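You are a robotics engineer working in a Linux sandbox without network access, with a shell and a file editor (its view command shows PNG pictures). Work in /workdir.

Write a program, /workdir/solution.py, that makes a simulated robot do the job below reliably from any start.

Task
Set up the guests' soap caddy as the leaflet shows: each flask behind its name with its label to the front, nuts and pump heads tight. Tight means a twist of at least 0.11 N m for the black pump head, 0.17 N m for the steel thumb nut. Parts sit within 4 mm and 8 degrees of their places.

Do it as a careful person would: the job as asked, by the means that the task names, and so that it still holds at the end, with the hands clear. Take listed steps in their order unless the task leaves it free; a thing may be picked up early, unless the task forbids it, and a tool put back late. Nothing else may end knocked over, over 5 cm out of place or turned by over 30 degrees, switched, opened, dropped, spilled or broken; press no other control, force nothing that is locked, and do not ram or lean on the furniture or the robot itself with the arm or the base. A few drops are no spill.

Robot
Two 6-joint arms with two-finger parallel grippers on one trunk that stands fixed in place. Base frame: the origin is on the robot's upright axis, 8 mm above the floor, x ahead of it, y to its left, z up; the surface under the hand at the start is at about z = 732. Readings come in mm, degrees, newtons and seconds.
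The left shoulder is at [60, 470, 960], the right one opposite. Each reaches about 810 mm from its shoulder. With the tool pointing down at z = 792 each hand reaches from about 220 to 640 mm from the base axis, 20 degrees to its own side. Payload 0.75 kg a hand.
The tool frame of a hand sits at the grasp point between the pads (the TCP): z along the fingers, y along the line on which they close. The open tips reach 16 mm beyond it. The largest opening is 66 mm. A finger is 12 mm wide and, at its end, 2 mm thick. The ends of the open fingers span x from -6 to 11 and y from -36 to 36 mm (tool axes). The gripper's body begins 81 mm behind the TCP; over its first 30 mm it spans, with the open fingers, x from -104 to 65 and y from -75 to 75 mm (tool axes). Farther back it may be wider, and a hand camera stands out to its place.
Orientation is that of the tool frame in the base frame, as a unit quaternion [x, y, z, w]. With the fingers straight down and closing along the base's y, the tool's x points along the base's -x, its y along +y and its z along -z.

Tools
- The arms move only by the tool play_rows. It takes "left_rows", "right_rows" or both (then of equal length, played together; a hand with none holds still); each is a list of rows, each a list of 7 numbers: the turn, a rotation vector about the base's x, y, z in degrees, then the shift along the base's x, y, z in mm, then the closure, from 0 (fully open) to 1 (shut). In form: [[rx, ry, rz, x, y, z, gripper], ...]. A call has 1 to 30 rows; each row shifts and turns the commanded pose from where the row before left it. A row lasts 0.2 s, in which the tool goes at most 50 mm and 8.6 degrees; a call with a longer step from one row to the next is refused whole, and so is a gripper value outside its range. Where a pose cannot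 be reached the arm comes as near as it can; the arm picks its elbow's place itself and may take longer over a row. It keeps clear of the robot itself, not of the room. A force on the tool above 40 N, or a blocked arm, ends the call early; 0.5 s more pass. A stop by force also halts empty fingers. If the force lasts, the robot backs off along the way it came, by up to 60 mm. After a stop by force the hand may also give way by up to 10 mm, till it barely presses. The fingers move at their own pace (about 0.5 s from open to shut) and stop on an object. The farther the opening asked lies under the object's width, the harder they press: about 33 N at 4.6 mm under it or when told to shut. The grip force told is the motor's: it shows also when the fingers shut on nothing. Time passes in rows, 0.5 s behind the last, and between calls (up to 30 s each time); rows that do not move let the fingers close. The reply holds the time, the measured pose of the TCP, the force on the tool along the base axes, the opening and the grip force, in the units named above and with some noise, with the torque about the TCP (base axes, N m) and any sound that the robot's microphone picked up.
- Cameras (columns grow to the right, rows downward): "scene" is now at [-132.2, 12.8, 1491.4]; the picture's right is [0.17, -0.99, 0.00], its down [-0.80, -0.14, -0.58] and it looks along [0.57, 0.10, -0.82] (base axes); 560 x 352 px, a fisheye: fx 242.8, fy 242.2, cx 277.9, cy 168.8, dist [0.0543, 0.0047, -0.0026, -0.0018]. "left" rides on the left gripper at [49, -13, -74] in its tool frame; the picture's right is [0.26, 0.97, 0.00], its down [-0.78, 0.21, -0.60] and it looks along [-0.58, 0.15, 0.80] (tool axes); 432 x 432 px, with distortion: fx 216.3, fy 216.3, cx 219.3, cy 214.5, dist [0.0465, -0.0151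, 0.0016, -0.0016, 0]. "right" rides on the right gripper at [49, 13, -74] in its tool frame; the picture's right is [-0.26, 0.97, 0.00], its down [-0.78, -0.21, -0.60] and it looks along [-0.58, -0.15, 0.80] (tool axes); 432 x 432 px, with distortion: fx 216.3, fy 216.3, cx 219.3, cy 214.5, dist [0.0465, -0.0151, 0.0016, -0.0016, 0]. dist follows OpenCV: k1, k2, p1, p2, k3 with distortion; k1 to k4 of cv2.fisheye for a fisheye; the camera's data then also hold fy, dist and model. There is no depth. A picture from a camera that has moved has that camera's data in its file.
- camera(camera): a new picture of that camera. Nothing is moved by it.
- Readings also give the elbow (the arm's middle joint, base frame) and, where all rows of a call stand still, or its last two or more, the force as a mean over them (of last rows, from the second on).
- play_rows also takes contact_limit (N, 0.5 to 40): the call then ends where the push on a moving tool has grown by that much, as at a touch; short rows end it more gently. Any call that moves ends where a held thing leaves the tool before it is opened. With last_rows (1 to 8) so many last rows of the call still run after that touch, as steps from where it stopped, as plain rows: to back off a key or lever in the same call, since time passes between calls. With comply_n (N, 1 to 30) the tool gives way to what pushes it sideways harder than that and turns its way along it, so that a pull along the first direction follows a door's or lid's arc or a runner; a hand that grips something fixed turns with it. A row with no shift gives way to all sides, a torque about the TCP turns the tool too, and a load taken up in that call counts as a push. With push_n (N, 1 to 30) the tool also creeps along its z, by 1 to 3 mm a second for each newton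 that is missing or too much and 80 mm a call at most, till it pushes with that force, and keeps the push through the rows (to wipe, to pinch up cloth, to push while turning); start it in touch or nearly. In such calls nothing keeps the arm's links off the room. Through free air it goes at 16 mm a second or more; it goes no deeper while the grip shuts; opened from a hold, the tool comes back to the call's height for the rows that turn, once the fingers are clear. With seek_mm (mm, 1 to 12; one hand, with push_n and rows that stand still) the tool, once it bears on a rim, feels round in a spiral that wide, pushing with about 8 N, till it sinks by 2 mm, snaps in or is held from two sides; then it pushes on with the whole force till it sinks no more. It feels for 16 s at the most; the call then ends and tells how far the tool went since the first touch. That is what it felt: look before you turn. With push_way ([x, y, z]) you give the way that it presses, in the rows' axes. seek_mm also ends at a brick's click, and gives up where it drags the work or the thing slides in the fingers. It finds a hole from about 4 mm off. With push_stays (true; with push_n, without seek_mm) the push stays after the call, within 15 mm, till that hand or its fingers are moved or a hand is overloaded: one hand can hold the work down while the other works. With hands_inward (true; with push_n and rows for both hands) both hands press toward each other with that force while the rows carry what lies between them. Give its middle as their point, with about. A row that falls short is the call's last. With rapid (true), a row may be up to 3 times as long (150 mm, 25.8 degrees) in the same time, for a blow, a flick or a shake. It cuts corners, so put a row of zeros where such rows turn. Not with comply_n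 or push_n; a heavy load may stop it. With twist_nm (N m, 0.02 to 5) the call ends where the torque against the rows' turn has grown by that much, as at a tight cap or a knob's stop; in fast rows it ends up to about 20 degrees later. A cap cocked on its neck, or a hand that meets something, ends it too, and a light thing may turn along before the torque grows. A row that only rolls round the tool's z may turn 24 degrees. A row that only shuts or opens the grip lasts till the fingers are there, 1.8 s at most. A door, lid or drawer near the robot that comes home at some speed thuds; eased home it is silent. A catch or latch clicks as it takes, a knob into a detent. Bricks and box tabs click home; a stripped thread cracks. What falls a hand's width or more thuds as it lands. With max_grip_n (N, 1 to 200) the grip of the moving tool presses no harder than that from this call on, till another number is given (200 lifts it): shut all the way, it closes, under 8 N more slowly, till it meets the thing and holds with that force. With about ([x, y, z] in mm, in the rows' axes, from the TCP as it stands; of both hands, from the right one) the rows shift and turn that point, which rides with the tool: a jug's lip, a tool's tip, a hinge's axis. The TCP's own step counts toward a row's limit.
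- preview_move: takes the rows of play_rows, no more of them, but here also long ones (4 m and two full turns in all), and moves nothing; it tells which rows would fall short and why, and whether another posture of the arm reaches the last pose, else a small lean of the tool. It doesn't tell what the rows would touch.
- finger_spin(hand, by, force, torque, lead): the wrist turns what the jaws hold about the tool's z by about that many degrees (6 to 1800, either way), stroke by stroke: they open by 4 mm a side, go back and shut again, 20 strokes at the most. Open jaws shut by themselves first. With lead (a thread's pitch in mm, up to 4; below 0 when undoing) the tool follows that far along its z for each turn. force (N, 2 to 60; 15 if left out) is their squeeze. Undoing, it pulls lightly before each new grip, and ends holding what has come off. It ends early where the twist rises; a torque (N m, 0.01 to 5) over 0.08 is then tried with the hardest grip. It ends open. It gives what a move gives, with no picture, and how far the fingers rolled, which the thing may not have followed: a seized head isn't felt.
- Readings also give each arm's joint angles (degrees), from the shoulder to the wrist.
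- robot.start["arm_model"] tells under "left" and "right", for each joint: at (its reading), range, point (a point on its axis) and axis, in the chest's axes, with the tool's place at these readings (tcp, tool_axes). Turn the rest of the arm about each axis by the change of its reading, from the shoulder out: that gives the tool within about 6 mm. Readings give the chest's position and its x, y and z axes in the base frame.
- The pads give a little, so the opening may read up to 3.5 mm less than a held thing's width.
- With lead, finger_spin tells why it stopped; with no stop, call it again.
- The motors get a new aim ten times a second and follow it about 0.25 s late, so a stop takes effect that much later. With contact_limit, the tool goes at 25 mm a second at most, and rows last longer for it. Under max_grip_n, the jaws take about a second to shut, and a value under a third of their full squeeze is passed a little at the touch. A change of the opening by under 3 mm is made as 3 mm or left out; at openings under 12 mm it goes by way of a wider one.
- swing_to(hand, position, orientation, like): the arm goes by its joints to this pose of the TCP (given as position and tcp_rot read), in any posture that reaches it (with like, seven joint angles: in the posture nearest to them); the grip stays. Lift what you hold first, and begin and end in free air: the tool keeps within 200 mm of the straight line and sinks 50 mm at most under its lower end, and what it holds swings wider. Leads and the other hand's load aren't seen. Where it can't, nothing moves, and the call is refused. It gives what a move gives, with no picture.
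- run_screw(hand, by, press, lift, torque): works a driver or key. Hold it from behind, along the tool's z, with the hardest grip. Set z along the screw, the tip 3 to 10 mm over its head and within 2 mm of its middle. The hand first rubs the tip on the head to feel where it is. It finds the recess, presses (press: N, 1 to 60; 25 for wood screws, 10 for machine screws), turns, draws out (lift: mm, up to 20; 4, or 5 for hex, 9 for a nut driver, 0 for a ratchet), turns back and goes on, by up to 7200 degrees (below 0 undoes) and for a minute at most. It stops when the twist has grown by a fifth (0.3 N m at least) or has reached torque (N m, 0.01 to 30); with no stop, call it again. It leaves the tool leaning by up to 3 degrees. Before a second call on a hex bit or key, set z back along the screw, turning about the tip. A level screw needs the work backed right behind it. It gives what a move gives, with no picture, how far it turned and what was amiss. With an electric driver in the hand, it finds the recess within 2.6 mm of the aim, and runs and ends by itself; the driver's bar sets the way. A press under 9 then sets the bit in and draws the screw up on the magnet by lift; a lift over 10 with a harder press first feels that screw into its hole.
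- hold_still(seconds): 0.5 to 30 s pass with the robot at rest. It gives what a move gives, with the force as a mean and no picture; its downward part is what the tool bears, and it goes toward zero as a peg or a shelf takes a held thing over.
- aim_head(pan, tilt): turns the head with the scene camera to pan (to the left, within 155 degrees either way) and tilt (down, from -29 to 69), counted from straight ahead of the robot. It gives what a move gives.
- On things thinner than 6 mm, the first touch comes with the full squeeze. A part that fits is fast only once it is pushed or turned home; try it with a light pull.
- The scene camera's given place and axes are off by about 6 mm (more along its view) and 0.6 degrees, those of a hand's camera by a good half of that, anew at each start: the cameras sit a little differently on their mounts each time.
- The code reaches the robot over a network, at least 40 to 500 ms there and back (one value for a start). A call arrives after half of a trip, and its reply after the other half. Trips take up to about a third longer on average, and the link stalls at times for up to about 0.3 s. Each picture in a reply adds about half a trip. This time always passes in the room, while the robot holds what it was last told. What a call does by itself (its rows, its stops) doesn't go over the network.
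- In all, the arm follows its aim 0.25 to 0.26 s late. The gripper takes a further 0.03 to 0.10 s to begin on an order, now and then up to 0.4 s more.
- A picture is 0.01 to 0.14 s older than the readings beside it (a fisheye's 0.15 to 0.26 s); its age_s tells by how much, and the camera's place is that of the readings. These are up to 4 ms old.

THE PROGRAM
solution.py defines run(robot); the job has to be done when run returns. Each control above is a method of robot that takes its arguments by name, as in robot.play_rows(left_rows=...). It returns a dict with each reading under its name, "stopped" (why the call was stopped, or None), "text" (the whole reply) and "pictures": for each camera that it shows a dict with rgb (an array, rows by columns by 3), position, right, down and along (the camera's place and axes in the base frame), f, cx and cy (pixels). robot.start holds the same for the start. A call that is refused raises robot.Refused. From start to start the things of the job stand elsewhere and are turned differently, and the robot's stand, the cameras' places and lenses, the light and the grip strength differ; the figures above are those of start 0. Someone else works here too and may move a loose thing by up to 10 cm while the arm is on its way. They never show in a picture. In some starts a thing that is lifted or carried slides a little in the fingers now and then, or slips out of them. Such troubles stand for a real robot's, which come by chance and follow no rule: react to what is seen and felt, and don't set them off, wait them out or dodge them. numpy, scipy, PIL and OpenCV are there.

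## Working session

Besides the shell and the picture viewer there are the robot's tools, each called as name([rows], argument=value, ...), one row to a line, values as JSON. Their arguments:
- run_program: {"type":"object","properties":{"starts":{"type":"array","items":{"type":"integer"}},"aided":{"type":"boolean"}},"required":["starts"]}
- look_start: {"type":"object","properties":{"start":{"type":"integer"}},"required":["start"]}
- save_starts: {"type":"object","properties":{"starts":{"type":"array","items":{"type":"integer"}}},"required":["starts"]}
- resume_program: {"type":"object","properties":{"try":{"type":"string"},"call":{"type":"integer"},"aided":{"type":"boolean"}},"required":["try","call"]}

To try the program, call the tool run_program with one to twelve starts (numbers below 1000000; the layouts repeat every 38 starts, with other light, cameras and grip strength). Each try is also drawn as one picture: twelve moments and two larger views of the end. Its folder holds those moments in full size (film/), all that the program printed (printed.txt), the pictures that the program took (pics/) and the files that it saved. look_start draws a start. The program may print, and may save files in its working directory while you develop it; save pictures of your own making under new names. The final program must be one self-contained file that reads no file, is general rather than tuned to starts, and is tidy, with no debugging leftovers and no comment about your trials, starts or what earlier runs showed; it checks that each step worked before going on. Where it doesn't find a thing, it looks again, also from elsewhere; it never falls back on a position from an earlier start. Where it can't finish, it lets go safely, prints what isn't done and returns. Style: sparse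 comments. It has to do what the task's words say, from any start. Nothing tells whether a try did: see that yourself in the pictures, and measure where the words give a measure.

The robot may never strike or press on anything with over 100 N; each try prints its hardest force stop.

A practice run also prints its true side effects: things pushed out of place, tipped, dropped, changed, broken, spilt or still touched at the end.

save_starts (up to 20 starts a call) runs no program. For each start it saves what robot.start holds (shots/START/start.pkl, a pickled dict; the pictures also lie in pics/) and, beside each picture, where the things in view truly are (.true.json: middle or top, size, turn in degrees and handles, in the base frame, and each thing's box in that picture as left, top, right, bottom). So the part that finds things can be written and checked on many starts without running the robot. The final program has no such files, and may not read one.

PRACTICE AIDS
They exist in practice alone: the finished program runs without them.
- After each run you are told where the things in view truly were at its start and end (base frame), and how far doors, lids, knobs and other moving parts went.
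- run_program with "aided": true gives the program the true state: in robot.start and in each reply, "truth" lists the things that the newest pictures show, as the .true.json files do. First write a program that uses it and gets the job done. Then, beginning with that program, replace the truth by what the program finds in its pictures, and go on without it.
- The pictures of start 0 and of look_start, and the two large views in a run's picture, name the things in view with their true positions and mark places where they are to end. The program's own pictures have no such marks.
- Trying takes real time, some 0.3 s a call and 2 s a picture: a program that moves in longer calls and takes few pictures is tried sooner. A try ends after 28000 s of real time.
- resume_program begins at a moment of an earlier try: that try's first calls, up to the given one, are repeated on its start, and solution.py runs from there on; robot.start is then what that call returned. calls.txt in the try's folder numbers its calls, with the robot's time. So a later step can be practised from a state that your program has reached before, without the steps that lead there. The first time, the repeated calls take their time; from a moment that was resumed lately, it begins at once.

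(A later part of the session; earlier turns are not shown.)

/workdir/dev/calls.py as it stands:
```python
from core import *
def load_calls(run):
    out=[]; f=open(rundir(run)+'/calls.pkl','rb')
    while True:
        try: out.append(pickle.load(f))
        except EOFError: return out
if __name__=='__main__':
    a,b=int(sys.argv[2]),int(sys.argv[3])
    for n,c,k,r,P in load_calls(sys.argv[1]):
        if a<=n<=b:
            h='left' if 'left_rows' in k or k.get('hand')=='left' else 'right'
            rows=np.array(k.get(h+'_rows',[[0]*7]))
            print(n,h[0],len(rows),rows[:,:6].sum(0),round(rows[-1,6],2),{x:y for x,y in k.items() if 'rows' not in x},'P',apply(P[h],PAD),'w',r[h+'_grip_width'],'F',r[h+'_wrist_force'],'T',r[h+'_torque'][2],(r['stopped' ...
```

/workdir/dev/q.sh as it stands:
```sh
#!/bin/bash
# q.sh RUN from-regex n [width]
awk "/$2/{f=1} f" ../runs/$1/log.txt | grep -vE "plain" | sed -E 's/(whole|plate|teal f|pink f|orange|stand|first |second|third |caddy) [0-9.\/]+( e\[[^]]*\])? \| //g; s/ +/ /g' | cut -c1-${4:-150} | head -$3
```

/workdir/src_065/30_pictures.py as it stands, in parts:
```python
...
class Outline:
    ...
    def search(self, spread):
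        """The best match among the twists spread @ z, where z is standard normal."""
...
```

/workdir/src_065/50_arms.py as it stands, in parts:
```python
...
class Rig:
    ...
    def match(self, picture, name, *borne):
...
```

```bash
cd /workdir/runs; grep -h "down .* nut" 06[2-5]_*/log.txt | sed 's/.*nut *\[//; s/\].*//' | awk '{printf "%.1f/%.1f ", sqrt($4*$4+$5*$5), $6}' | fold -w 200; echo; cat > ../dev/t20.py <<'E'
from core import *
import glob,re
# jumps of the estimated held part between own and watcher pictures
for f in sorted(sum((glob.glob(f'/workdir/runs/{p}*/log.txt') for p in sys.argv[1:]),[])):
    prev=None
    for l in open(f):
        m=re.match(r'#(\d+) \[(\d+)\] (\w+) .*\| (\w+) *\w* ([\d.]+)/(\d+)/([\d.]+) e\[([^\]]*)\]$',l.strip())
        if m:
            cur=(int(m[2]),m[3],m[4],float(m[5]),np.array(m[8].split(),float))
            if prev and cur[0]==prev[0]+1 and cur[1]!=prev[1] and cur[2]==prev[2] and norm(cur[4][1:]-prev[4][1:])>3:
                c=re.search(r'caddy [^|]* e\[([^\]]*)\]',l); c=np.array(c[1].split(),float)[1:] if c else None
                print(f.split('/')[3],m[1],cur[2],prev[3],cur[3],'own',prev[4][1:],'watch',cur[4][1:],'caddy',c)
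            prev=cur
E
cd ../dev; timeout 100 python3 t20.py 06 | cut -c1-170 | head -50
```

```text
0.3/0.2 0.6/-1.5 1.1/0.8 1.3/-0.9 0.4/-1.1 0.8/-1.5 1.8/-1.5 2.3/0.1 1.8/3.5 0.5/0.1 1.3/-1.5 1.6/0.6 0.9/-0.5 1.6/-1.5 0.8/-1.4 2.2/-0.9 1.7/1.4 1.0/0.2 0.8/-0.4 0.0/-0.5 1.5/-0.6 0.5/-0.5 0.7/-1.6 0
.3/0.5 0.8/0.3 0.7/1.3 1.4/0.6 0.4/-0.7 0.9/2.9 1.2/0.6 1.4/-0.9 0.9/1.2 0.1/-0.8 1.6/-1.4 0.7/-0.9 1.8/-1.1 0.6/0.9 1.9/2.2 0.8/-1.3 0.6/-0.6 0.2/-0.4 0.9/1.3 1.0/-0.6 0.4/0.2 0.4/0.5 1.1/-0.3 1.9/0.
5 0.6/0.9 1.0/-0.7 1.8/-0.2 1.1/-0.7 1.8/-1.3 1.0/0.1 0.6/-1.4 0.8/2.0 0.9/0.5 1.0/-0.5 1.6/-0.1 0.9/0.1 0.0/-0.3 0.4/-0.2 1.0/-0.8 1.1/-0.6 0.4/0.7 0.4/-0.8 1.8/-1.5 1.2/0.1 0.2/-1.2 0.7/-0.8 2.3/-1.
5 0.1/0.6 1.3/0.4 1.1/0.8 0.6/-1.3 0.3/-0.6 0.7/-0.7 0.9/-0.1 0.6/0.6 0.0/-0.2 0.6/-1.5 
062_start402 20 dish 0.79 0.72 own [ 5.4 -7.6 -5.7] watch [  6.3 -10.7  -2.5] caddy [  5.4 -10.2  -1.5]
062_start402 107 second 0.7 0.48 own [ 7.5 -6.5  1. ] watch [ 6.  -9.3 -1.3] caddy [ 6.3 -8.1 -2.1]
062_start403 18 dish 0.55 0.71 own [-8.2  2.6 -8.1] watch [-5.5 -0.8 -3.7] caddy [-7.8 -2.8 -2.3]
062_start403 20 dish 0.77 0.72 own [-8.4  0.3 -7.7] watch [-6.7 -1.4 -2.6] caddy [-7.9 -2.8 -2.4]
062_start403 22 dish 0.73 0.51 own [-8.5 -0.1  2.3] watch [-8.5 -2.6  0. ] caddy [-7.7 -2.5 -2.7]
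062_start404 53 pink 0.75 0.71 own [-2.7  3.6 -1.1] watch [-5.  -2.2 -1.3] caddy [-3.9 -0.6 -0.5]
062_start405 109 second 0.67 0.59 own [-1.2  1.5 -2.2] watch [ 1.   3.2 -4.4] caddy None
062_start406 126 first 0.72 0.61 own [ 1.2 -1.9  2.7] watch [ 0.2 -3.4 -0.7] caddy None
062_start407 61 orange 0.75 0.66 own [ 3.9  4.5 -5.6] watch [ 2.5  7.2 -5.5] caddy [ 3.1  7.1 -4.7]
062_start407 67 pink 0.64 0.57 own [ 3.2  8.4 -4. ] watch [ 3.   2.6 -4.6] caddy [ 2.5  7.2 -4.5]
062_start408 36 orange 0.75 0.66 own [ 0.9  3.6 -5. ] watch [ 0.6  4.1 -1.7] caddy [ 1.4  4.6 -0.5]
062_start408 78 teal 0.78 0.63 own [ 1.1  3.6 -4. ] watch [ 1.4  4.1 -1. ] caddy [ 1.6  4.7 -0.3]
062_start409 18 dish 0.79 0.67 own [-4.3  7.  -3.2] watch [-5.6  6.6 -0.2] caddy [-2.4  5.1 -1.2]
062_start410 29 dish 0.69 0.39 own [ 4.   1.7 -1.4] watch [ 0.7  0.6 -0.4] caddy [ 3.6  2.2 -1.4]
062_start411 16 dish 0.83 0.68 own [-2.6 -9.1  2.9] watch [-1.  -6.9  0.8] caddy [-0.4 -7.5  2.5]
062_start411 63 teal 0.65 0.67 own [-0.4 -4.6 -1.6] watch [-2.3 -7.5  2. ] caddy [-1.4 -6.3  1.5]
062_start413 22 dish 0.81 0.69 own [ 0.9 -0.1  1.1] watch [-1.4  0.9 -0.9] caddy [ 0.5  3.6 -1.9]
062_start413 62 teal 0.76 0.71 own [ 0.7  4.3 -4.3] watch [-3.6  1.8 -0.4] caddy [ 1.3  3.8 -2. ]
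062_start414 16 dish 0.74 0.54 own [ 5.6 -4.  -5. ] watch [  5.9   0.9 -10.1] caddy [ 8.  -3.  -3.8]
062_start414 20 dish 0.76 0.62 own [  5.9  -0.3 -10.9] watch [  4.7   3.8 -13.8] caddy [ 5.9 -2.9 -4.3]
062_start414 84 second 0.53 0.62 own [  6.2 -10.4  -0. ] watch [ 8.3 -2.2 -2.3] caddy [ 7.5 -3.1 -3.3]
063_start386 115 first 0.73 0.63 own [ 0.6 -0.2  2.1] watch [ 4.9 -2.9 17.4] caddy [-0.5 -0.6 -0.8]
063_start404 64 pink 0.73 0.68 own [-6.4  4.   0.8] watch [-9.5 -0.6  0.5] caddy [-9.   1.4  0.8]
063_start404 70 pink 0.73 0.73 own [-5.6  0.3 -2. ] watch [-6.4  2.3  0.3] caddy [-7.6  0.2  0.9]
063_start404 84 teal 0.62 0.71 own [-6.1  4.3 -3. ] watch [-10.2   1.3   1.2] caddy [-8.1  0.6  0.9]
063_start404 92 plate 0.77 0.72 own [-6.1  0.3  2.5] watch [-5.7  0.4 -1. ] caddy [-7.9  0.5  0.9]
063_start416 57 dish 0.8 0.53 own [ 4.6 -8.3 -4.1] watch [ 4.4 -3.3 -1. ] caddy [ 4.4 -3.9 -1.6]
063_start416 212 second 0.67 0.51 own [ 61.5 427.4 173. ] watch [ 8.8 -2.4 -0.7] caddy [ 5.9 -2.2 -0.8]
063_start421 16 dish 0.8 0.52 own [-0.7 10.5 -5. ] watch [ 0.3  7.8 -4. ] caddy [ 1.   7.9 -3. ]
063_start422 31 dish 0.82 0.54 own [ 2.2  0.7 -4.3] watch [ 2.5  1.8 -0.6] caddy [ 3.5  0.8 -1.7]
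063_start596 23 dish 0.84 0.7 own [-0.8 -5.5 -5.1] watch [ 0.5 -3.8 -2.5] caddy [ 1.6 -3.2 -3.1]
063_start596 115 first 0.69 0.68 own [-3.7 -5.5  0.3] watch [ 1.7 -2.2 -0.6] caddy [ 2.3 -2.3 -1.6]
063_start596 153 second 0.78 0.67 own [ 4.7 -3.4  0.6] watch [ 3.6 -4.7 -1.9] caddy [ 2.5 -3.2 -1.3]
064_start404 54 pink 0.67 0.71 own [-1.3 10.4 -1. ] watch [-3.7  5.1 -1.1] caddy [-2.4  6.4 -0.4]
064_start404 112 first 0.67 0.64 own [-2.9  5.5  3.6] watch [-2.   6.6  0.9] caddy [-2.7  6.4  1. ]
064_start412 61 orange 0.7 0.75 own [-3.7 -1.2 -3. ] watch [-3.6 -0.9  0. ] caddy [-2.6 -1.3  0.8]
064_start412 140 second 0.67 0.49 own [-5.1 -1.8  2.9] watch [-3.8 -0.2  0.2] caddy None
064_start416 16 dish 0.78 0.57 own [  6.3 -10.8  -1.2] watch [ 6.1 -5.8  0.4] caddy [ 5.9 -6.5 -0.3]
064_start416 18 dish 0.79 0.56 own [ 4.6 -5.5 -2.6] watch [ 5.6 -5.8  0.3] caddy [ 5.8 -6.6 -0.4]
064_start418 47 dish 0.81 0.58 own [-0.7 -0.4 -9.1] watch [-1.2 -3.5 -5.2] caddy [-1.2 -2.1 -1.9]
064_start418 51 dish 0.81 0.52 own [-1.1 -2.6 -9.1] watch [-0.7 -3.5 -4.8] caddy [-1.3 -2.2 -1.8]
064_start418 76 teal 0.76 0.74 own [-5.2  3.9 -1.4] watch [-1.3  0.8 -3.6] caddy [-1.3 -1.1 -1.4]
064_start418 78 teal 0.71 0.74 own [-0.9 -2.2  1. ] watch [-0.7  0.3 -3.5] caddy [-1.  -0.9 -1.3]
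064_start418 80 teal 0.71 0.73 own [ 0.2 -1.8  0.3] watch [ 0.2 -0.2 -4.4] caddy [-0.9 -0.9 -1.3]
064_start418 82 teal 0.74 0.76 own [ 1.4 -0.6 -0. ] watch [ 6.1  2.  -5.3] caddy [-0.7 -1.1 -1.3]
064_start418 90 pink 0.75 0.7 own [-2.3  2.   1.1] watch [-0.3  0.  -2.3] caddy [-0.6 -1.  -1.2]
064_start418 202 first 0.69 0.59 own [-3.6  2.1  3.3] watch [-2.1 -1.2 -0.6] caddy [-1.9 -0.6 -0.3]
064_start419 53 orange 0.66 0.78 own [ 2.6  0.2 -1.8] watch [ 5.5 -0.6 -3.1] caddy [ 4.2  0.5 -2.1]
064_start419 55 orange 0.68 0.8 own [ 1.  -1.  -2.5] watch [ 4.  -0.2 -3. ] caddy [ 4.1  0.5 -2.1]
064_start419 103 teal 0.66 0.54 own [ 5.5 -1.9 -2.5] watch [ 8.5 -2.  -3.1] caddy [ 4.4  0.  -1.8]
```

```bash
cd /workdir/dev; cat ed.py; ./q.sh 065_start429 'CHECKPOINT' 30 200
```

```text
def sub(f,a,b):
    import glob
    f=glob.glob('/workdir/src/'+f+'*')[0] if '/' not in f else '/workdir/'+f
    s=open(f).read(); assert s.count(a)==1,(f,s.count(a),a[:60]); open(f,'w').write(s.replace(a,b))
def swap(f,a,b,new):
    """replace from a up to (not including) b"""
    import glob
    f=glob.glob('/workdir/src/'+f+'*')[0] if '/' not in f else '/workdir/'+f
    s=open(f).read(); i=s.index(a); j=s.index(b,i+1) if b else len(s); open(f,'w').write(s[:i]+new+s[j:])
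** CHECKPOINT 7 t 12.7 cpu 1 recover
 choose caddy table [0.25, 0.01, -0.06, -0.06, -0.2, 0.24] True [457.1 105. 731.1] e[0.1 0.1 3. 0.1]
 choose teal flask table [0.19, 0.2, 0.19, 0.19] True [457.7 373.3 726.3] e[-1.7 1.7 8.3 -4.7]
 choose pink flask table [0.3, 0.29, 0.29, 0.3, 0.3] True [356.7 404.6 725.8] e[ 1.1 0.7 8.6 -5.2]
 choose orange flask table [0.29, 0.03, 0.29] True [397.6 303.7 725.6] e[ 0.7 2.6 9.7 -5.4]
 choose plate table [0.4, 0.4] True [252. 158.8 740.2] e[-179.7 -0. 5.8 -4.8]
 choose dish table [0.37, 0.03, 0.03, -0.01, 0.37] True [231.7 441.8 726.5] e[-179.1 -2.3 6.8 -4.5]
 choose leaflet table [0.31, 0.31] True [640.5 399.7 726.5] 
 choose stand table [0.31, 0.31] True [ 497.5 -161.5 728.2] 
 choose first pump stand [0.16, 0.16, 0.26, 0.33, 0.18, 0.18, 0.33] True [ 509.2 -223.3 841.7] e[ 1.6 2.3 5.6 -3.3]
 choose second pump stand [0.18, 0.21, 0.25, 0.31, 0.19, 0.18, 0.31] True [ 499. -162. 841.8] e[ 2. 2.1 4.9 -3.2]
 choose third pump stand [0.16, 0.19, 0.25, 0.32, 0.2, 0.17, 0.32] True [ 488.8 -100.5 841.8] e[ 1.4 1.9 5.4 -3.2]
 choose first nut table [0.33, 0.35, 0.35, 0.34] True [384.5 -71.1 728. ] e[-22.4 1.5 5.9 -3. ]
 choose second nut table [0.34, 0.33] True [ 310.3 -106.7 728.1] e[121.1 1.3 5.3 -2.9]
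** CHECKPOINT 32 t 57.2 cpu 50 recovered
== [32] dish left lean -20 w1.5 to caddy cost 6.9 [ 0. -31.1 10. ] 0 True
#11 [35] left dish 0.84/334/1.4 e[-179.7 -1.8 5.3 -1.9]
#12 [37] left dish 0.84/351/0.6 e[-179.7 -1.6 4.9 -1.8]
#13 [39] left dish 0.84/372/1.1 e[-179.6 -1.5 4.3 -1.7]
!! [40] play_rows stopped in row 3 (left hand): the force on the tool passed its limit at 40 N (the readings are from after the stop); the commanded pose is now the measured one []
Setback at the drip dish: stopped in row 3 (left hand): the force on the tool passed its limit at 40 N (the readings are from after the stop); the commanded pose is now the measured one
** CHECKPOINT 40 t 98.6 cpu 53 recover
** CHECKPOINT 66 t 144.0 cpu 57 recovered
== [66] dish left lean 20 w1.5 to caddy cost 5.9 [ 0. -31.1 10. ] 0 True
#25 [69] left dish 0.82/336/1.8 e[-179.3 -1.8 5.4 -1.8]
#26 [71] left dish 0.81/351/0.5 e[-179.3 -1.5 5.1 -1.8]
#27 [73] left dish 0.81/357/0.8 e[-179.6 -1.9 4.8 -1.8]
#28 [82] left dish 0.80/208/2.0 e[-179.6 -2.1 3.6 -1.4]
#29 [87] left dish 0.77/298/5.5 e[-178.1 -2.1 11. -1.5]
#30 [88] right dish 0.51/436/2.6 e[-178.4 0.3 6.2 0.8]
```

```bash
cd /workdir/dev; ./q.sh 065_start429 'CHECKPOINT 469' 400 170 | grep -v '^#' | awk 'NR<45 || NR%6==0' | head -90
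```

```text
** CHECKPOINT 469 t 939.8 cpu 81 done left thumb nut
== [469] second nut left lean 30 w23 to caddy cost 0.7 [112. 25.2 143. ] 120 True
 step [-0.1 0.5 -1. -9.7]
 step [-0.2 0.7 -1.3 -6.9]
 step [-0. -0.8 -1. -7.7]
 step [ 0.1 0.1 0.5 -7.3]
 step [0.3 0.9 0.9 0.7]
 [502] lowered second nut [-0.2 0.3 -0.3 0.4 -1.2 -0.7] [-4.9, 4.3, 1.5] 23.2
 [505] down second nut [ 0.2 -0.1 -0.1 0.9 -0.5 -0.8] [9.5, -11.0, 1.7] 23.2
 [507] stroke second nut l30 w23.2 60/60 sum 60 Tz 0.08 g21 y[63] F [-14. 12. -2.] pad [ 3. 4.1 15.3]
 [516] stroke second nut l45 w23.2 105/105 sum 166 Tz 0.12 g21 y[166] F [-12. 9. 1.] pad [ 2.9 0.3 15.1]
 [520] stroke second nut l45 w22.8 105/105 sum 271 Tz 0.13 g21 y[-89] F [-14. 8. -0.] pad [ 0.3 0.5 15.5]
 [527] stroke second nut l45 w22.4 105/105 sum 376 Tz 0.17 g21 y[15] F [-12. 7. 1.] pad [-0.6 -0.2 17.3]
 [538] stroke second nut l30 w23.2 82/82 sum 459 Tz 0.12 g20 y[98] F [-18. 14. -0.] pad [ 2.7 0.9 14.3]
 [552] stroke second nut l45 w22.8 105/105 sum 563 Tz 0.14 g21 y[-155] F [-9. 8. 3.] pad [ 3. 0. 14.1]
 [563] stroke second nut l30 w22.8 82/82 sum 646 Tz 0.11 g21 y[-74] F [-18. 16. 5.] pad [ 2.2 0.4 16.6]
 [573] stroke second nut l45 w22.8 105/105 sum 751 Tz 0.12 g21 y[30] F [-13. 12. 4.] pad [ 3.8 -0.3 13.2]
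 [588] stroke second nut l30 w22.8 83/82 sum 834 Tz 0.13 g21 y[109] F [-17. 16. 6.] pad [ 1.3 -0.4 12.1]
 [602] stroke second nut l45 w22.8 105/105 sum 938 Tz 0.11 g21 y[-152] F [-14. 11. 4.] pad [ 3.6 -0.3 14.6]
 [614] stroke second nut l30 w22.8 83/82 sum 1021 Tz 0.11 g21 y[-69] F [-15. 15. 3.] pad [ 2. 0. 14.6]
 [624] stroke second nut l45 w22.8 105/105 sum 1126 Tz 0.14 g20 y[34] F [-10. 9. 0.] pad [ 3.6 -0.3 14.1]
 [634] stroke second nut l30 w22.8 83/82 sum 1209 Tz 0.10 g21 y[114] F [-15. 12. 0.] pad [ 2. 0. 14.3]
 [646] stroke second nut l45 w22.8 105/105 sum 1314 Tz 0.16 g21 y[-145] F [-15. 14. 2.] pad [ 4.5 -0.2 16.2]
 [659] stroke second nut l30 w22.8 83/82 sum 1397 Tz 0.09 g21 y[-63] F [-14. 12. 2.] pad [ 2. -0.3 16.7]
 [672] stroke second nut l45 w23.2 105/105 sum 1502 Tz 0.16 g21 y[41] F [-13. 11. 0.] pad [ 3.6 -0.5 13.7]
 [687] stroke second nut l30 w23.2 83/82 sum 1585 Tz 0.09 g21 y[126] F [-15. 13. 4.] pad [ 2.6 -0.3 13.3]
 [699] stroke second nut l45 w23.2 105/105 sum 1690 Tz 0.10 g21 y[-129] F [-12. 9. 3.] pad [ 5. 0. 14.]
 [708] stroke second nut l45 w22.8 105/105 sum 1795 Tz 0.15 g21 y[-27] F [-10. 7. -1.] pad [ 0.8 0.5 13.9]
 [714] stroke second nut l45 w23.2 105/105 sum 1900 Tz 0.16 g21 y[78] F [-12. 8. 2.] pad [ 0.9 -0.2 15.4]
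 [718] stroke second nut l45 w22.8 105/105 sum 2005 Tz 0.20 g21 y[179] F [-10. 6. 0.] pad [ 1.2 0.8 15.2]
 [730] stroke second nut l30 w23.2 FIRM 37/14 sum 2042 Tz 0.04 g21 y[-145] F [ 0. -0. -5.] pad [-0.1 -0.5 17.2]
 [741] stroke second nut l45 w22.8 105/105 sum 2147 Tz 0.18 g21 y[-40] F [-10. 8. 0.] pad [ 2.5 -0.7 17.4]
 [752] stroke second nut l30 w23.6 FIRM 37/14 sum 2184 Tz 0.10 g21 y[-8] F [ 2. -4. -3.] pad [-0. -0.7 15.6]
 [763] stroke second nut l30 w23.6 FIRM 36/14 sum 2220 Tz 0.18 g21 y[8] F [ 6. -9. -3.] pad [ 1.2 0.1 11.2]
!! [774] play_rows stopped in row 1 (left hand): the held thing left the tool; the commanded pose is now the measured one []
 [774] stroke second nut l30 w0.0 FIRM 36/14 sum 2257 STOP Tz 0.08 g17 y[9] F [ 0. -2. 0.] pad [-3.5 -2.1 26.6]
Setback at the right thumb nut: stopped in row 1 (left hand): the held thing left the tool; the commanded pose is now the measured one
** CHECKPOINT 774 t 1565.3 cpu 90 recover
!! [775] play_rows stopped in row 1 (left hand): the held thing left the tool; the commanded pose is now the measured one []
** CHECKPOINT 802 t 1614.7 cpu 92 recovered
 [811] stroke second nut l30 w23.2 FIRM 36/14 sum 2293 Tz 0.17 g21 y[9] F [ 10. -14. -3.] pad [ 0.6 -0.6 16. ]
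 [820] stroke second nut l30 w22.8 FIRM 37/14 sum 2329 Tz 0.22 g21 y[10] F [ 9. -13. 1.] pad [-3.7 -1.6 20. ]
 [827] stroke second nut l30 w23.6 FIRM 36/14 sum 2366 Tz 0.10 g21 y[10] F [-1. 1. -0.] pad [-1. 1.7 15.3]
 [834] stroke second nut l30 w22.8 FIRM 36/14 sum 2402 Tz 0.23 g21 y[10] F [ 9. -14. -0.] pad [-3.4 -1.9 20.3]
 [867] stroke second nut l30 w23.2 FIRM 36/14 sum 2547 Tz 0.13 g21 y[11] F [-1. 2. 0.] pad [-0.4 0.6 17.6]
 step [ 0.1 -1. -0.2 -108.7]
 step [ 0. 2.3 1. -94. ]
 step [-0.2 0.1 -1.2 -3.2]
 step [ -0.1 0.6 -0.8 -107.6]
 step [ -0.1 -0.4 0.5 -94. ]
 step [-0. 0.9 -0.3 -3.5]
 [992] stroke third pump l0 w31.5 222/223 sum 719 STOP Tz 0.00 g21 y[-11] F [ 0. -1. -0.] pad [-0.1 -0.3 12.8]
 [1053] stroke third pump l0 w31.5 FIRM 9/14 sum 672 STOP Tz -0.06 g21 y[-2] F [ 2. -2. 1.] pad [-1. -0.8 14.2]
 [1112] stroke third pump l0 w30.8 FIRM 13/14 sum 730 Tz 0.25 g21 y[-3] F [-6. 4. 2.] pad [-1.5 0.3 12.5]
 [1175] stroke third pump l0 w31.2 6/44 sum 682 STOP Tz -0.04 g21 y[-3] F [ 2. -1. 0.] pad [-0.1 -0.2 12.7]
 [1236] stroke third pump l0 w30.8 FIRM 13/14 sum 751 Tz 0.23 g20 y[-3] F [-7. 5. -1.] pad [-0.3 -0.9 10.3]
 [1300] stroke third pump l0 w31.2 FIRM 13/14 sum 694 Tz 0.20 g21 y[-3] F [-0. 1. 2.] pad [-0.5 -1.2 14.2]
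 [1363] stroke third pump l0 w30.8 FIRM 13/14 sum 763 Tz 0.20 g21 y[-3] F [-5. 5. 4.] pad [ 0.1 1.1 12.7]
 [1421] stroke third pump l0 w31.2 FIRM 13/14 sum 700 Tz 0.16 g20 y[-3] F [-6. 5. 1.] pad [ 0. -0.5 16.2]
== [1457] second pump right lean 70 w31.5 to pink flask cost 4.5 [ 0. 0. 134.] 3 True
 step [ -0.1 -0. -0.3 -98.7]
 step [ -0.4 -0.7 -1.7 -11.7]
 [1498] stroke second pump r70 w30.8 13/25 sum 13 Tz 0.17 g21 y[9] F [ -4. -12. 2.] pad [ 1.1 1.2 12.9]
 [1568] stroke second pump l0 w30.8 FIRM 13/14 sum 756 Tz 0.17 g20 y[-2] F [-9. 8. -0.] pad [-0.7 -0.7 11.7]
 [1627] stroke second pump l0 w31.2 3/28 sum 694 STOP Tz -0.04 g20 y[-1] F [-1. 1. -0.] pad [-0.6 0.6 13.3]
 [1692] stroke second pump l0 w30.8 FIRM 13/14 sum 765 Tz 0.18 g21 y[-2] F [-5. 4. 2.] pad [-0.3 1. 13.7]
 [1754] stroke second pump l0 w31.2 13/13 sum 719 Tz 0.16 g21 y[-2] F [-5. 5. 2.] pad [-0.9 -0.8 11.4]
 [1822] stroke second pump l0 w31.2 FIRM 13/14 sum 677 Tz 0.14 g22 y[-2] F [-14. 14. 1.] pad [ 0.7 1.2 11.8]
 [1883] stroke second pump l0 w30.8 FIRM 5/14 sum 727 STOP Tz -0.03 g21 y[-1] F [-4. 3. -1.] pad [ 0. -0.2 12.3]
 step [ 0.2 -0.9 -1. -106.1]
== [1915] first pump right lean 52 w31.5 to orange flask cost 0.5 [ 0. 0. 134.] 3 True
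 step [ -0.1 -0.4 -0.6 -106.1]
** CHECKPOINT 1960 t 3660.8 cpu 154 recovered
 step [ 0.3 0.7 -1.1 -112.5]
 step [ 0.4 -0.4 1.1 -95.9]
```

```bash
cd /workdir/dev; grep "stroke third pump\|Setback\|CHECKPOINT" ../runs/065_start429/log.txt | sed -n '12,75p' | sed 's/  */ /g' | cut -c1-150; timeout 60 python3 calls.py 065_start429 33 42 | cut -c1-200
```

```text
Setback at the right thumb nut: stopped in row 1 (left hand): the held thing left the tool; the commanded pose is now the measured one
** CHECKPOINT 774 t 1565.3 cpu 90 recover
** CHECKPOINT 802 t 1614.7 cpu 92 recovered
** CHECKPOINT 871 t 1732.2 cpu 95 done right thumb nut
 [958] stroke third pump l30 w31.5 37/38 sum 37 Tz 0.10 g21 y[32] F [-11. 7. 1.] pad [-0.8 -1.2 14.3]
 [968] stroke third pump l0 w30.4 217/218 sum 255 Tz 0.03 g22 y[-111] F [-2. 2. -2.] pad [ 0. -1.2 10.9]
 [981] stroke third pump l0 w31.5 242/242 sum 497 Tz 0.05 g21 y[128] F [ 9. -7. -0.] pad [ 1.1 0.7 11.6]
 [992] stroke third pump l0 w31.5 222/223 sum 719 STOP Tz 0.00 g21 y[-11] F [ 0. -1. -0.] pad [-0.1 -0.3 12.8]
 [1005] stroke third pump l0 w30.8 FIRM 14/14 sum 733 Tz 0.14 g20 y[-9] F [-3. 2. 3.] pad [-1. -0. 11.8]
 [1014] stroke third pump l0 w30.8 FIRM 14/14 sum 746 Tz 0.10 g22 y[-10] F [-3. 3. 1.] pad [-0.5 -0. 11.5]
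 [1025] stroke third pump l0 w31.2 FIRM 14/14 sum 760 Tz 0.12 g21 y[-8] F [-6. 5. 0.] pad [-0.2 0.5 12.5]
 [1034] stroke third pump l0 w30.8 FIRM 13/14 sum 773 Tz 0.20 g21 y[-8] F [-6. 4. 1.] pad [-0.4 0. 13.2]
 [1045] stroke third pump l0 w31.2 3/60 sum 663 STOP Tz -0.25 g21 y[-5] F [ 2. -1. 0.] pad [ 0.1 -0.1 12.1]
 [1053] stroke third pump l0 w31.5 FIRM 9/14 sum 672 STOP Tz -0.06 g21 y[-2] F [ 2. -2. 1.] pad [-1. -0.8 14.2]
 [1064] stroke third pump l0 w30.8 FIRM 13/14 sum 685 Tz 0.24 g21 y[-2] F [-6. 5. 0.] pad [-1.3 -0.7 14.3]
 [1072] stroke third pump l0 w31.2 3/35 sum 688 STOP Tz -0.11 g21 y[-3] F [ 3. -2. 2.] pad [-0.5 0.3 15.1]
 [1084] stroke third pump l0 w31.2 FIRM 13/14 sum 701 Tz 0.13 g21 y[-3] F [-3. 4. 0.] pad [-0.9 0.7 13.1]
 [1093] stroke third pump l0 w31.2 2/19 sum 703 STOP Tz -0.03 g21 y[-2] F [ 3. -1. 1.] pad [-0.1 -0.7 13.6]
 [1102] stroke third pump l0 w31.2 FIRM 14/14 sum 717 Tz 0.18 g21 y[-3] F [-7. 4. -0.] pad [-1. 0.2 13.4]
 [1112] stroke third pump l0 w30.8 FIRM 13/14 sum 730 Tz 0.25 g21 y[-3] F [-6. 4. 2.] pad [-1.5 0.3 12.5]
 [1122] stroke third pump l0 w30.8 FIRM 13/14 sum 743 Tz 0.18 g21 y[-3] F [-7. 5. 2.] pad [-0.6 0.1 14. ]
 [1131] stroke third pump l0 w30.8 FIRM 13/14 sum 756 STOP Tz 0.07 g21 y[-3] F [ 1. -1. 1.] pad [-0.2 -1.1 12. ]
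 [1142] stroke third pump l0 w31.2 FIRM 13/14 sum 769 Tz 0.18 g21 y[-3] F [-1. 2. 3.] pad [-1.1 -0.4 12.7]
 [1153] stroke third pump l0 w31.2 3/60 sum 663 STOP Tz 0.00 g21 y[-2] F [ 0. 0. -0.] pad [-0. -0.3 14. ]
 [1165] stroke third pump l0 w31.2 FIRM 13/14 sum 676 Tz 0.14 g20 y[-2] F [-11. 8. 3.] pad [-0.3 1.4 15.8]
 [1175] stroke third pump l0 w31.2 6/44 sum 682 STOP Tz -0.04 g21 y[-3] F [ 2. -1. 0.] pad [-0.1 -0.2 12.7]
 [1184] stroke third pump l0 w30.8 FIRM 14/14 sum 695 Tz 0.11 g21 y[-3] F [-7. 6. 0.] pad [-0.2 -0.5 11.5]
 [1194] stroke third pump l0 w31.2 2/25 sum 698 STOP Tz -0.02 g20 y[-2] F [ 1. -0. -1.] pad [-0.7 -0.1 12. ]
 [1205] stroke third pump l0 w31.2 FIRM 14/14 sum 711 Tz 0.20 g21 y[-3] F [-3. 2. 2.] pad [-0.2 1.1 12.3]
 [1216] stroke third pump l0 w30.8 FIRM 13/14 sum 724 Tz 0.20 g20 y[-3] F [-7. 4. 2.] pad [-0.3 0.2 11.8]
 [1226] stroke third pump l0 w30.8 FIRM 13/14 sum 738 Tz 0.14 g21 y[-3] F [-8. 8. 1.] pad [ 0.2 1. 13.8]
 [1236] stroke third pump l0 w30.8 FIRM 13/14 sum 751 Tz 0.23 g20 y[-3] F [-7. 5. -1.] pad [-0.3 -0.9 10.3]
 [1246] stroke third pump l0 w30.8 FIRM 13/14 sum 763 STOP Tz 0.02 g21 y[-3] F [ 2. -2. 1.] pad [-0.9 0.2 11.1]
 [1256] stroke third pump l0 w30.8 FIRM 13/14 sum 776 Tz 0.26 g21 y[-3] F [-4. 3. 0.] pad [-1.4 -0.3 12. ]
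 [1270] stroke third pump l0 w31.2 6/60 sum 666 STOP Tz -0.21 g21 y[-3] F [ 4. -2. 3.] pad [-0.1 -0.1 12.6]
 [1282] stroke third pump l0 w31.2 FIRM 13/14 sum 679 Tz 0.16 g21 y[-3] F [-6. 5. 1.] pad [-0.5 -0.2 13.5]
 [1291] stroke third pump l0 w31.2 2/41 sum 681 STOP Tz -0.13 g21 y[-3] F [1. 0. 3.] pad [-0. 0.2 14.3]
 [1300] stroke third pump l0 w31.2 FIRM 13/14 sum 694 Tz 0.20 g21 y[-3] F [-0. 1. 2.] pad [-0.5 -1.2 14.2]
 [1310] stroke third pump l0 w31.2 3/26 sum 697 STOP Tz -0.04 g21 y[-3] F [ 4. -3. 0.] pad [-0.2 -0.6 13.5]
 [1318] stroke third pump l0 w31.2 FIRM 13/14 sum 711 Tz 0.14 g21 y[-3] F [-7. 6. -1.] pad [-1. -0.6 14. ]
 [1328] stroke third pump l0 w30.8 FIRM 13/14 sum 724 Tz 0.22 g21 y[-3] F [-7. 5. 1.] pad [-0.9 -0.1 13.5]
 [1340] stroke third pump l0 w30.8 FIRM 13/14 sum 737 Tz 0.20 g20 y[-2] F [-7. 5. 0.] pad [-1.6 -0. 14. ]
 [1350] stroke third pump l0 w30.8 FIRM 13/14 sum 750 Tz 0.17 g20 y[-3] F [-6. 4. 3.] pad [-1.5 0.7 13.2]
 [1363] stroke third pump l0 w30.8 FIRM 13/14 sum 763 Tz 0.20 g21 y[-3] F [-5. 5. 4.] pad [ 0.1 1.1 12.7]
 [1371] stroke third pump l0 w30.8 FIRM 13/14 sum 776 Tz 0.22 g19 y[-3] F [-6. 5. 1.] pad [-0.7 -0.1 11.2]
 [1380] stroke third pump l0 w31.2 2/60 sum 662 STOP Tz -0.14 g20 y[-2] F [ 1. -0. 2.] pad [0.2 0.1 9.8]
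 [1388] stroke third pump l0 w31.2 FIRM 14/14 sum 676 Tz 0.17 g20 y[-3] F [-3. 2. 0.] pad [-0.8 -1.1 12.8]
 [1400] stroke third pump l0 w31.2 3/44 sum 679 STOP Tz -0.03 g21 y[-2] F [-0. 1. -1.] pad [-0.7 -0.9 13.2]
 [1409] stroke third pump l0 w31.5 FIRM 7/14 sum 686 STOP Tz -0.06 g22 y[-3] F [ 2. -1. 1.] pad [-0.5 -0.4 13.3]
 [1421] stroke third pump l0 w31.2 FIRM 13/14 sum 700 Tz 0.16 g20 y[-3] F [-6. 5. 1.] pad [ 0. -0.5 16.2]
 [1431] stroke third pump l0 w30.8 15/20 sum 715 STOP Tz -0.07 g20 y[-3] F [ 2. -1. 3.] pad [-0.7 -0.5 14.2]
 [1439] stroke third pump l0 w30.8 FIRM 5/14 sum 720 STOP Tz -0.06 g21 y[-3] F [ 2. -1. 1.] pad [-0.6 -0.2 15.2]
 [1453] stroke third pump l0 w30.8 FIRM 5/14 sum 724 STOP Tz -0.01 g21 y[-2] F [2. 0. 0.] pad [-0.8 -1. 14.2]
** CHECKPOINT 1457 t 2740.2 cpu 124 done pump head on the teal flask
Setback at the pump head on the pink flask: the nozzle of the second pump has swung round
** CHECKPOINT 1716 t 3219.5 cpu 139 recover
** CHECKPOINT 1744 t 3273.1 cpu 141 recovered
** CHECKPOINT 1887 t 3522.7 cpu 148 done pump head on the pink flask
Setback at the pump head on the orange flask: the tube of the first pump does not enter the neck
** CHECKPOINT 1908 t 3560.8 cpu 149 recover
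** CHECKPOINT 1915 t 3572.6 cpu 151 recovered
Setback at the pump head on the orange flask: the tube of the first pump does not enter the neck
** CHECKPOINT 1928 t 3593.6 cpu 151 recover
** CHECKPOINT 1960 t 3660.8 cpu 154 recovered
33 l 3 [0. 0. 0. 0. 0. 0.] 0.73 {} P [ 266.4  416.6 1089.7] w 17.9 F [2.8, 0.0, 1.7] T -0.02 
34 l 16 [  15.1   21.5  -60.    -1.3    6.1 -301.7] 0.73 {} P [259.4 430.3 792. ] w 17.9 F [2.9, -1.0, 2.7] T 0.09 
36 l 4 [-1.3 -1.3 -0.6 -2.5  4.1  1.2] 0.73 {} P [254.1 434.6 787.6] w 17.9 F [4.1, -3.4, -2.9] T 0.07 
38 l 4 [  0.4   1.5   0.3  -7.    9.4 -30.4] 0.73 {} P [250.6 441.9 763. ] w 17.9 F [2.3, -2.6, 2.9] T 0.08 
40 l 3 [ -0.3  -0.1   0.3  -3.6   5.8 -19.3] 0.73 {} P [259.1 446.  753.8] w 17.9 F [-1.1, 2.3, 6.3] T 0.03 stopped in row 3 (left hand): the force on the too
41 l 3 [-0.2 -0.5 -0.   2.5 -1.1  1.7] 0.73 {} P [258.9 446.1 754.2] w 17.9 F [-2.4, 2.0, 1.9] T 0.01 
42 r 3 [-0.   0.4  0.   0.9  0.8 -0.8] 0.0 {} P [ 267.7 -412.5 1085.7] w 66.1 F [-1.8, -0.4, -0.2] T 0.01 
```

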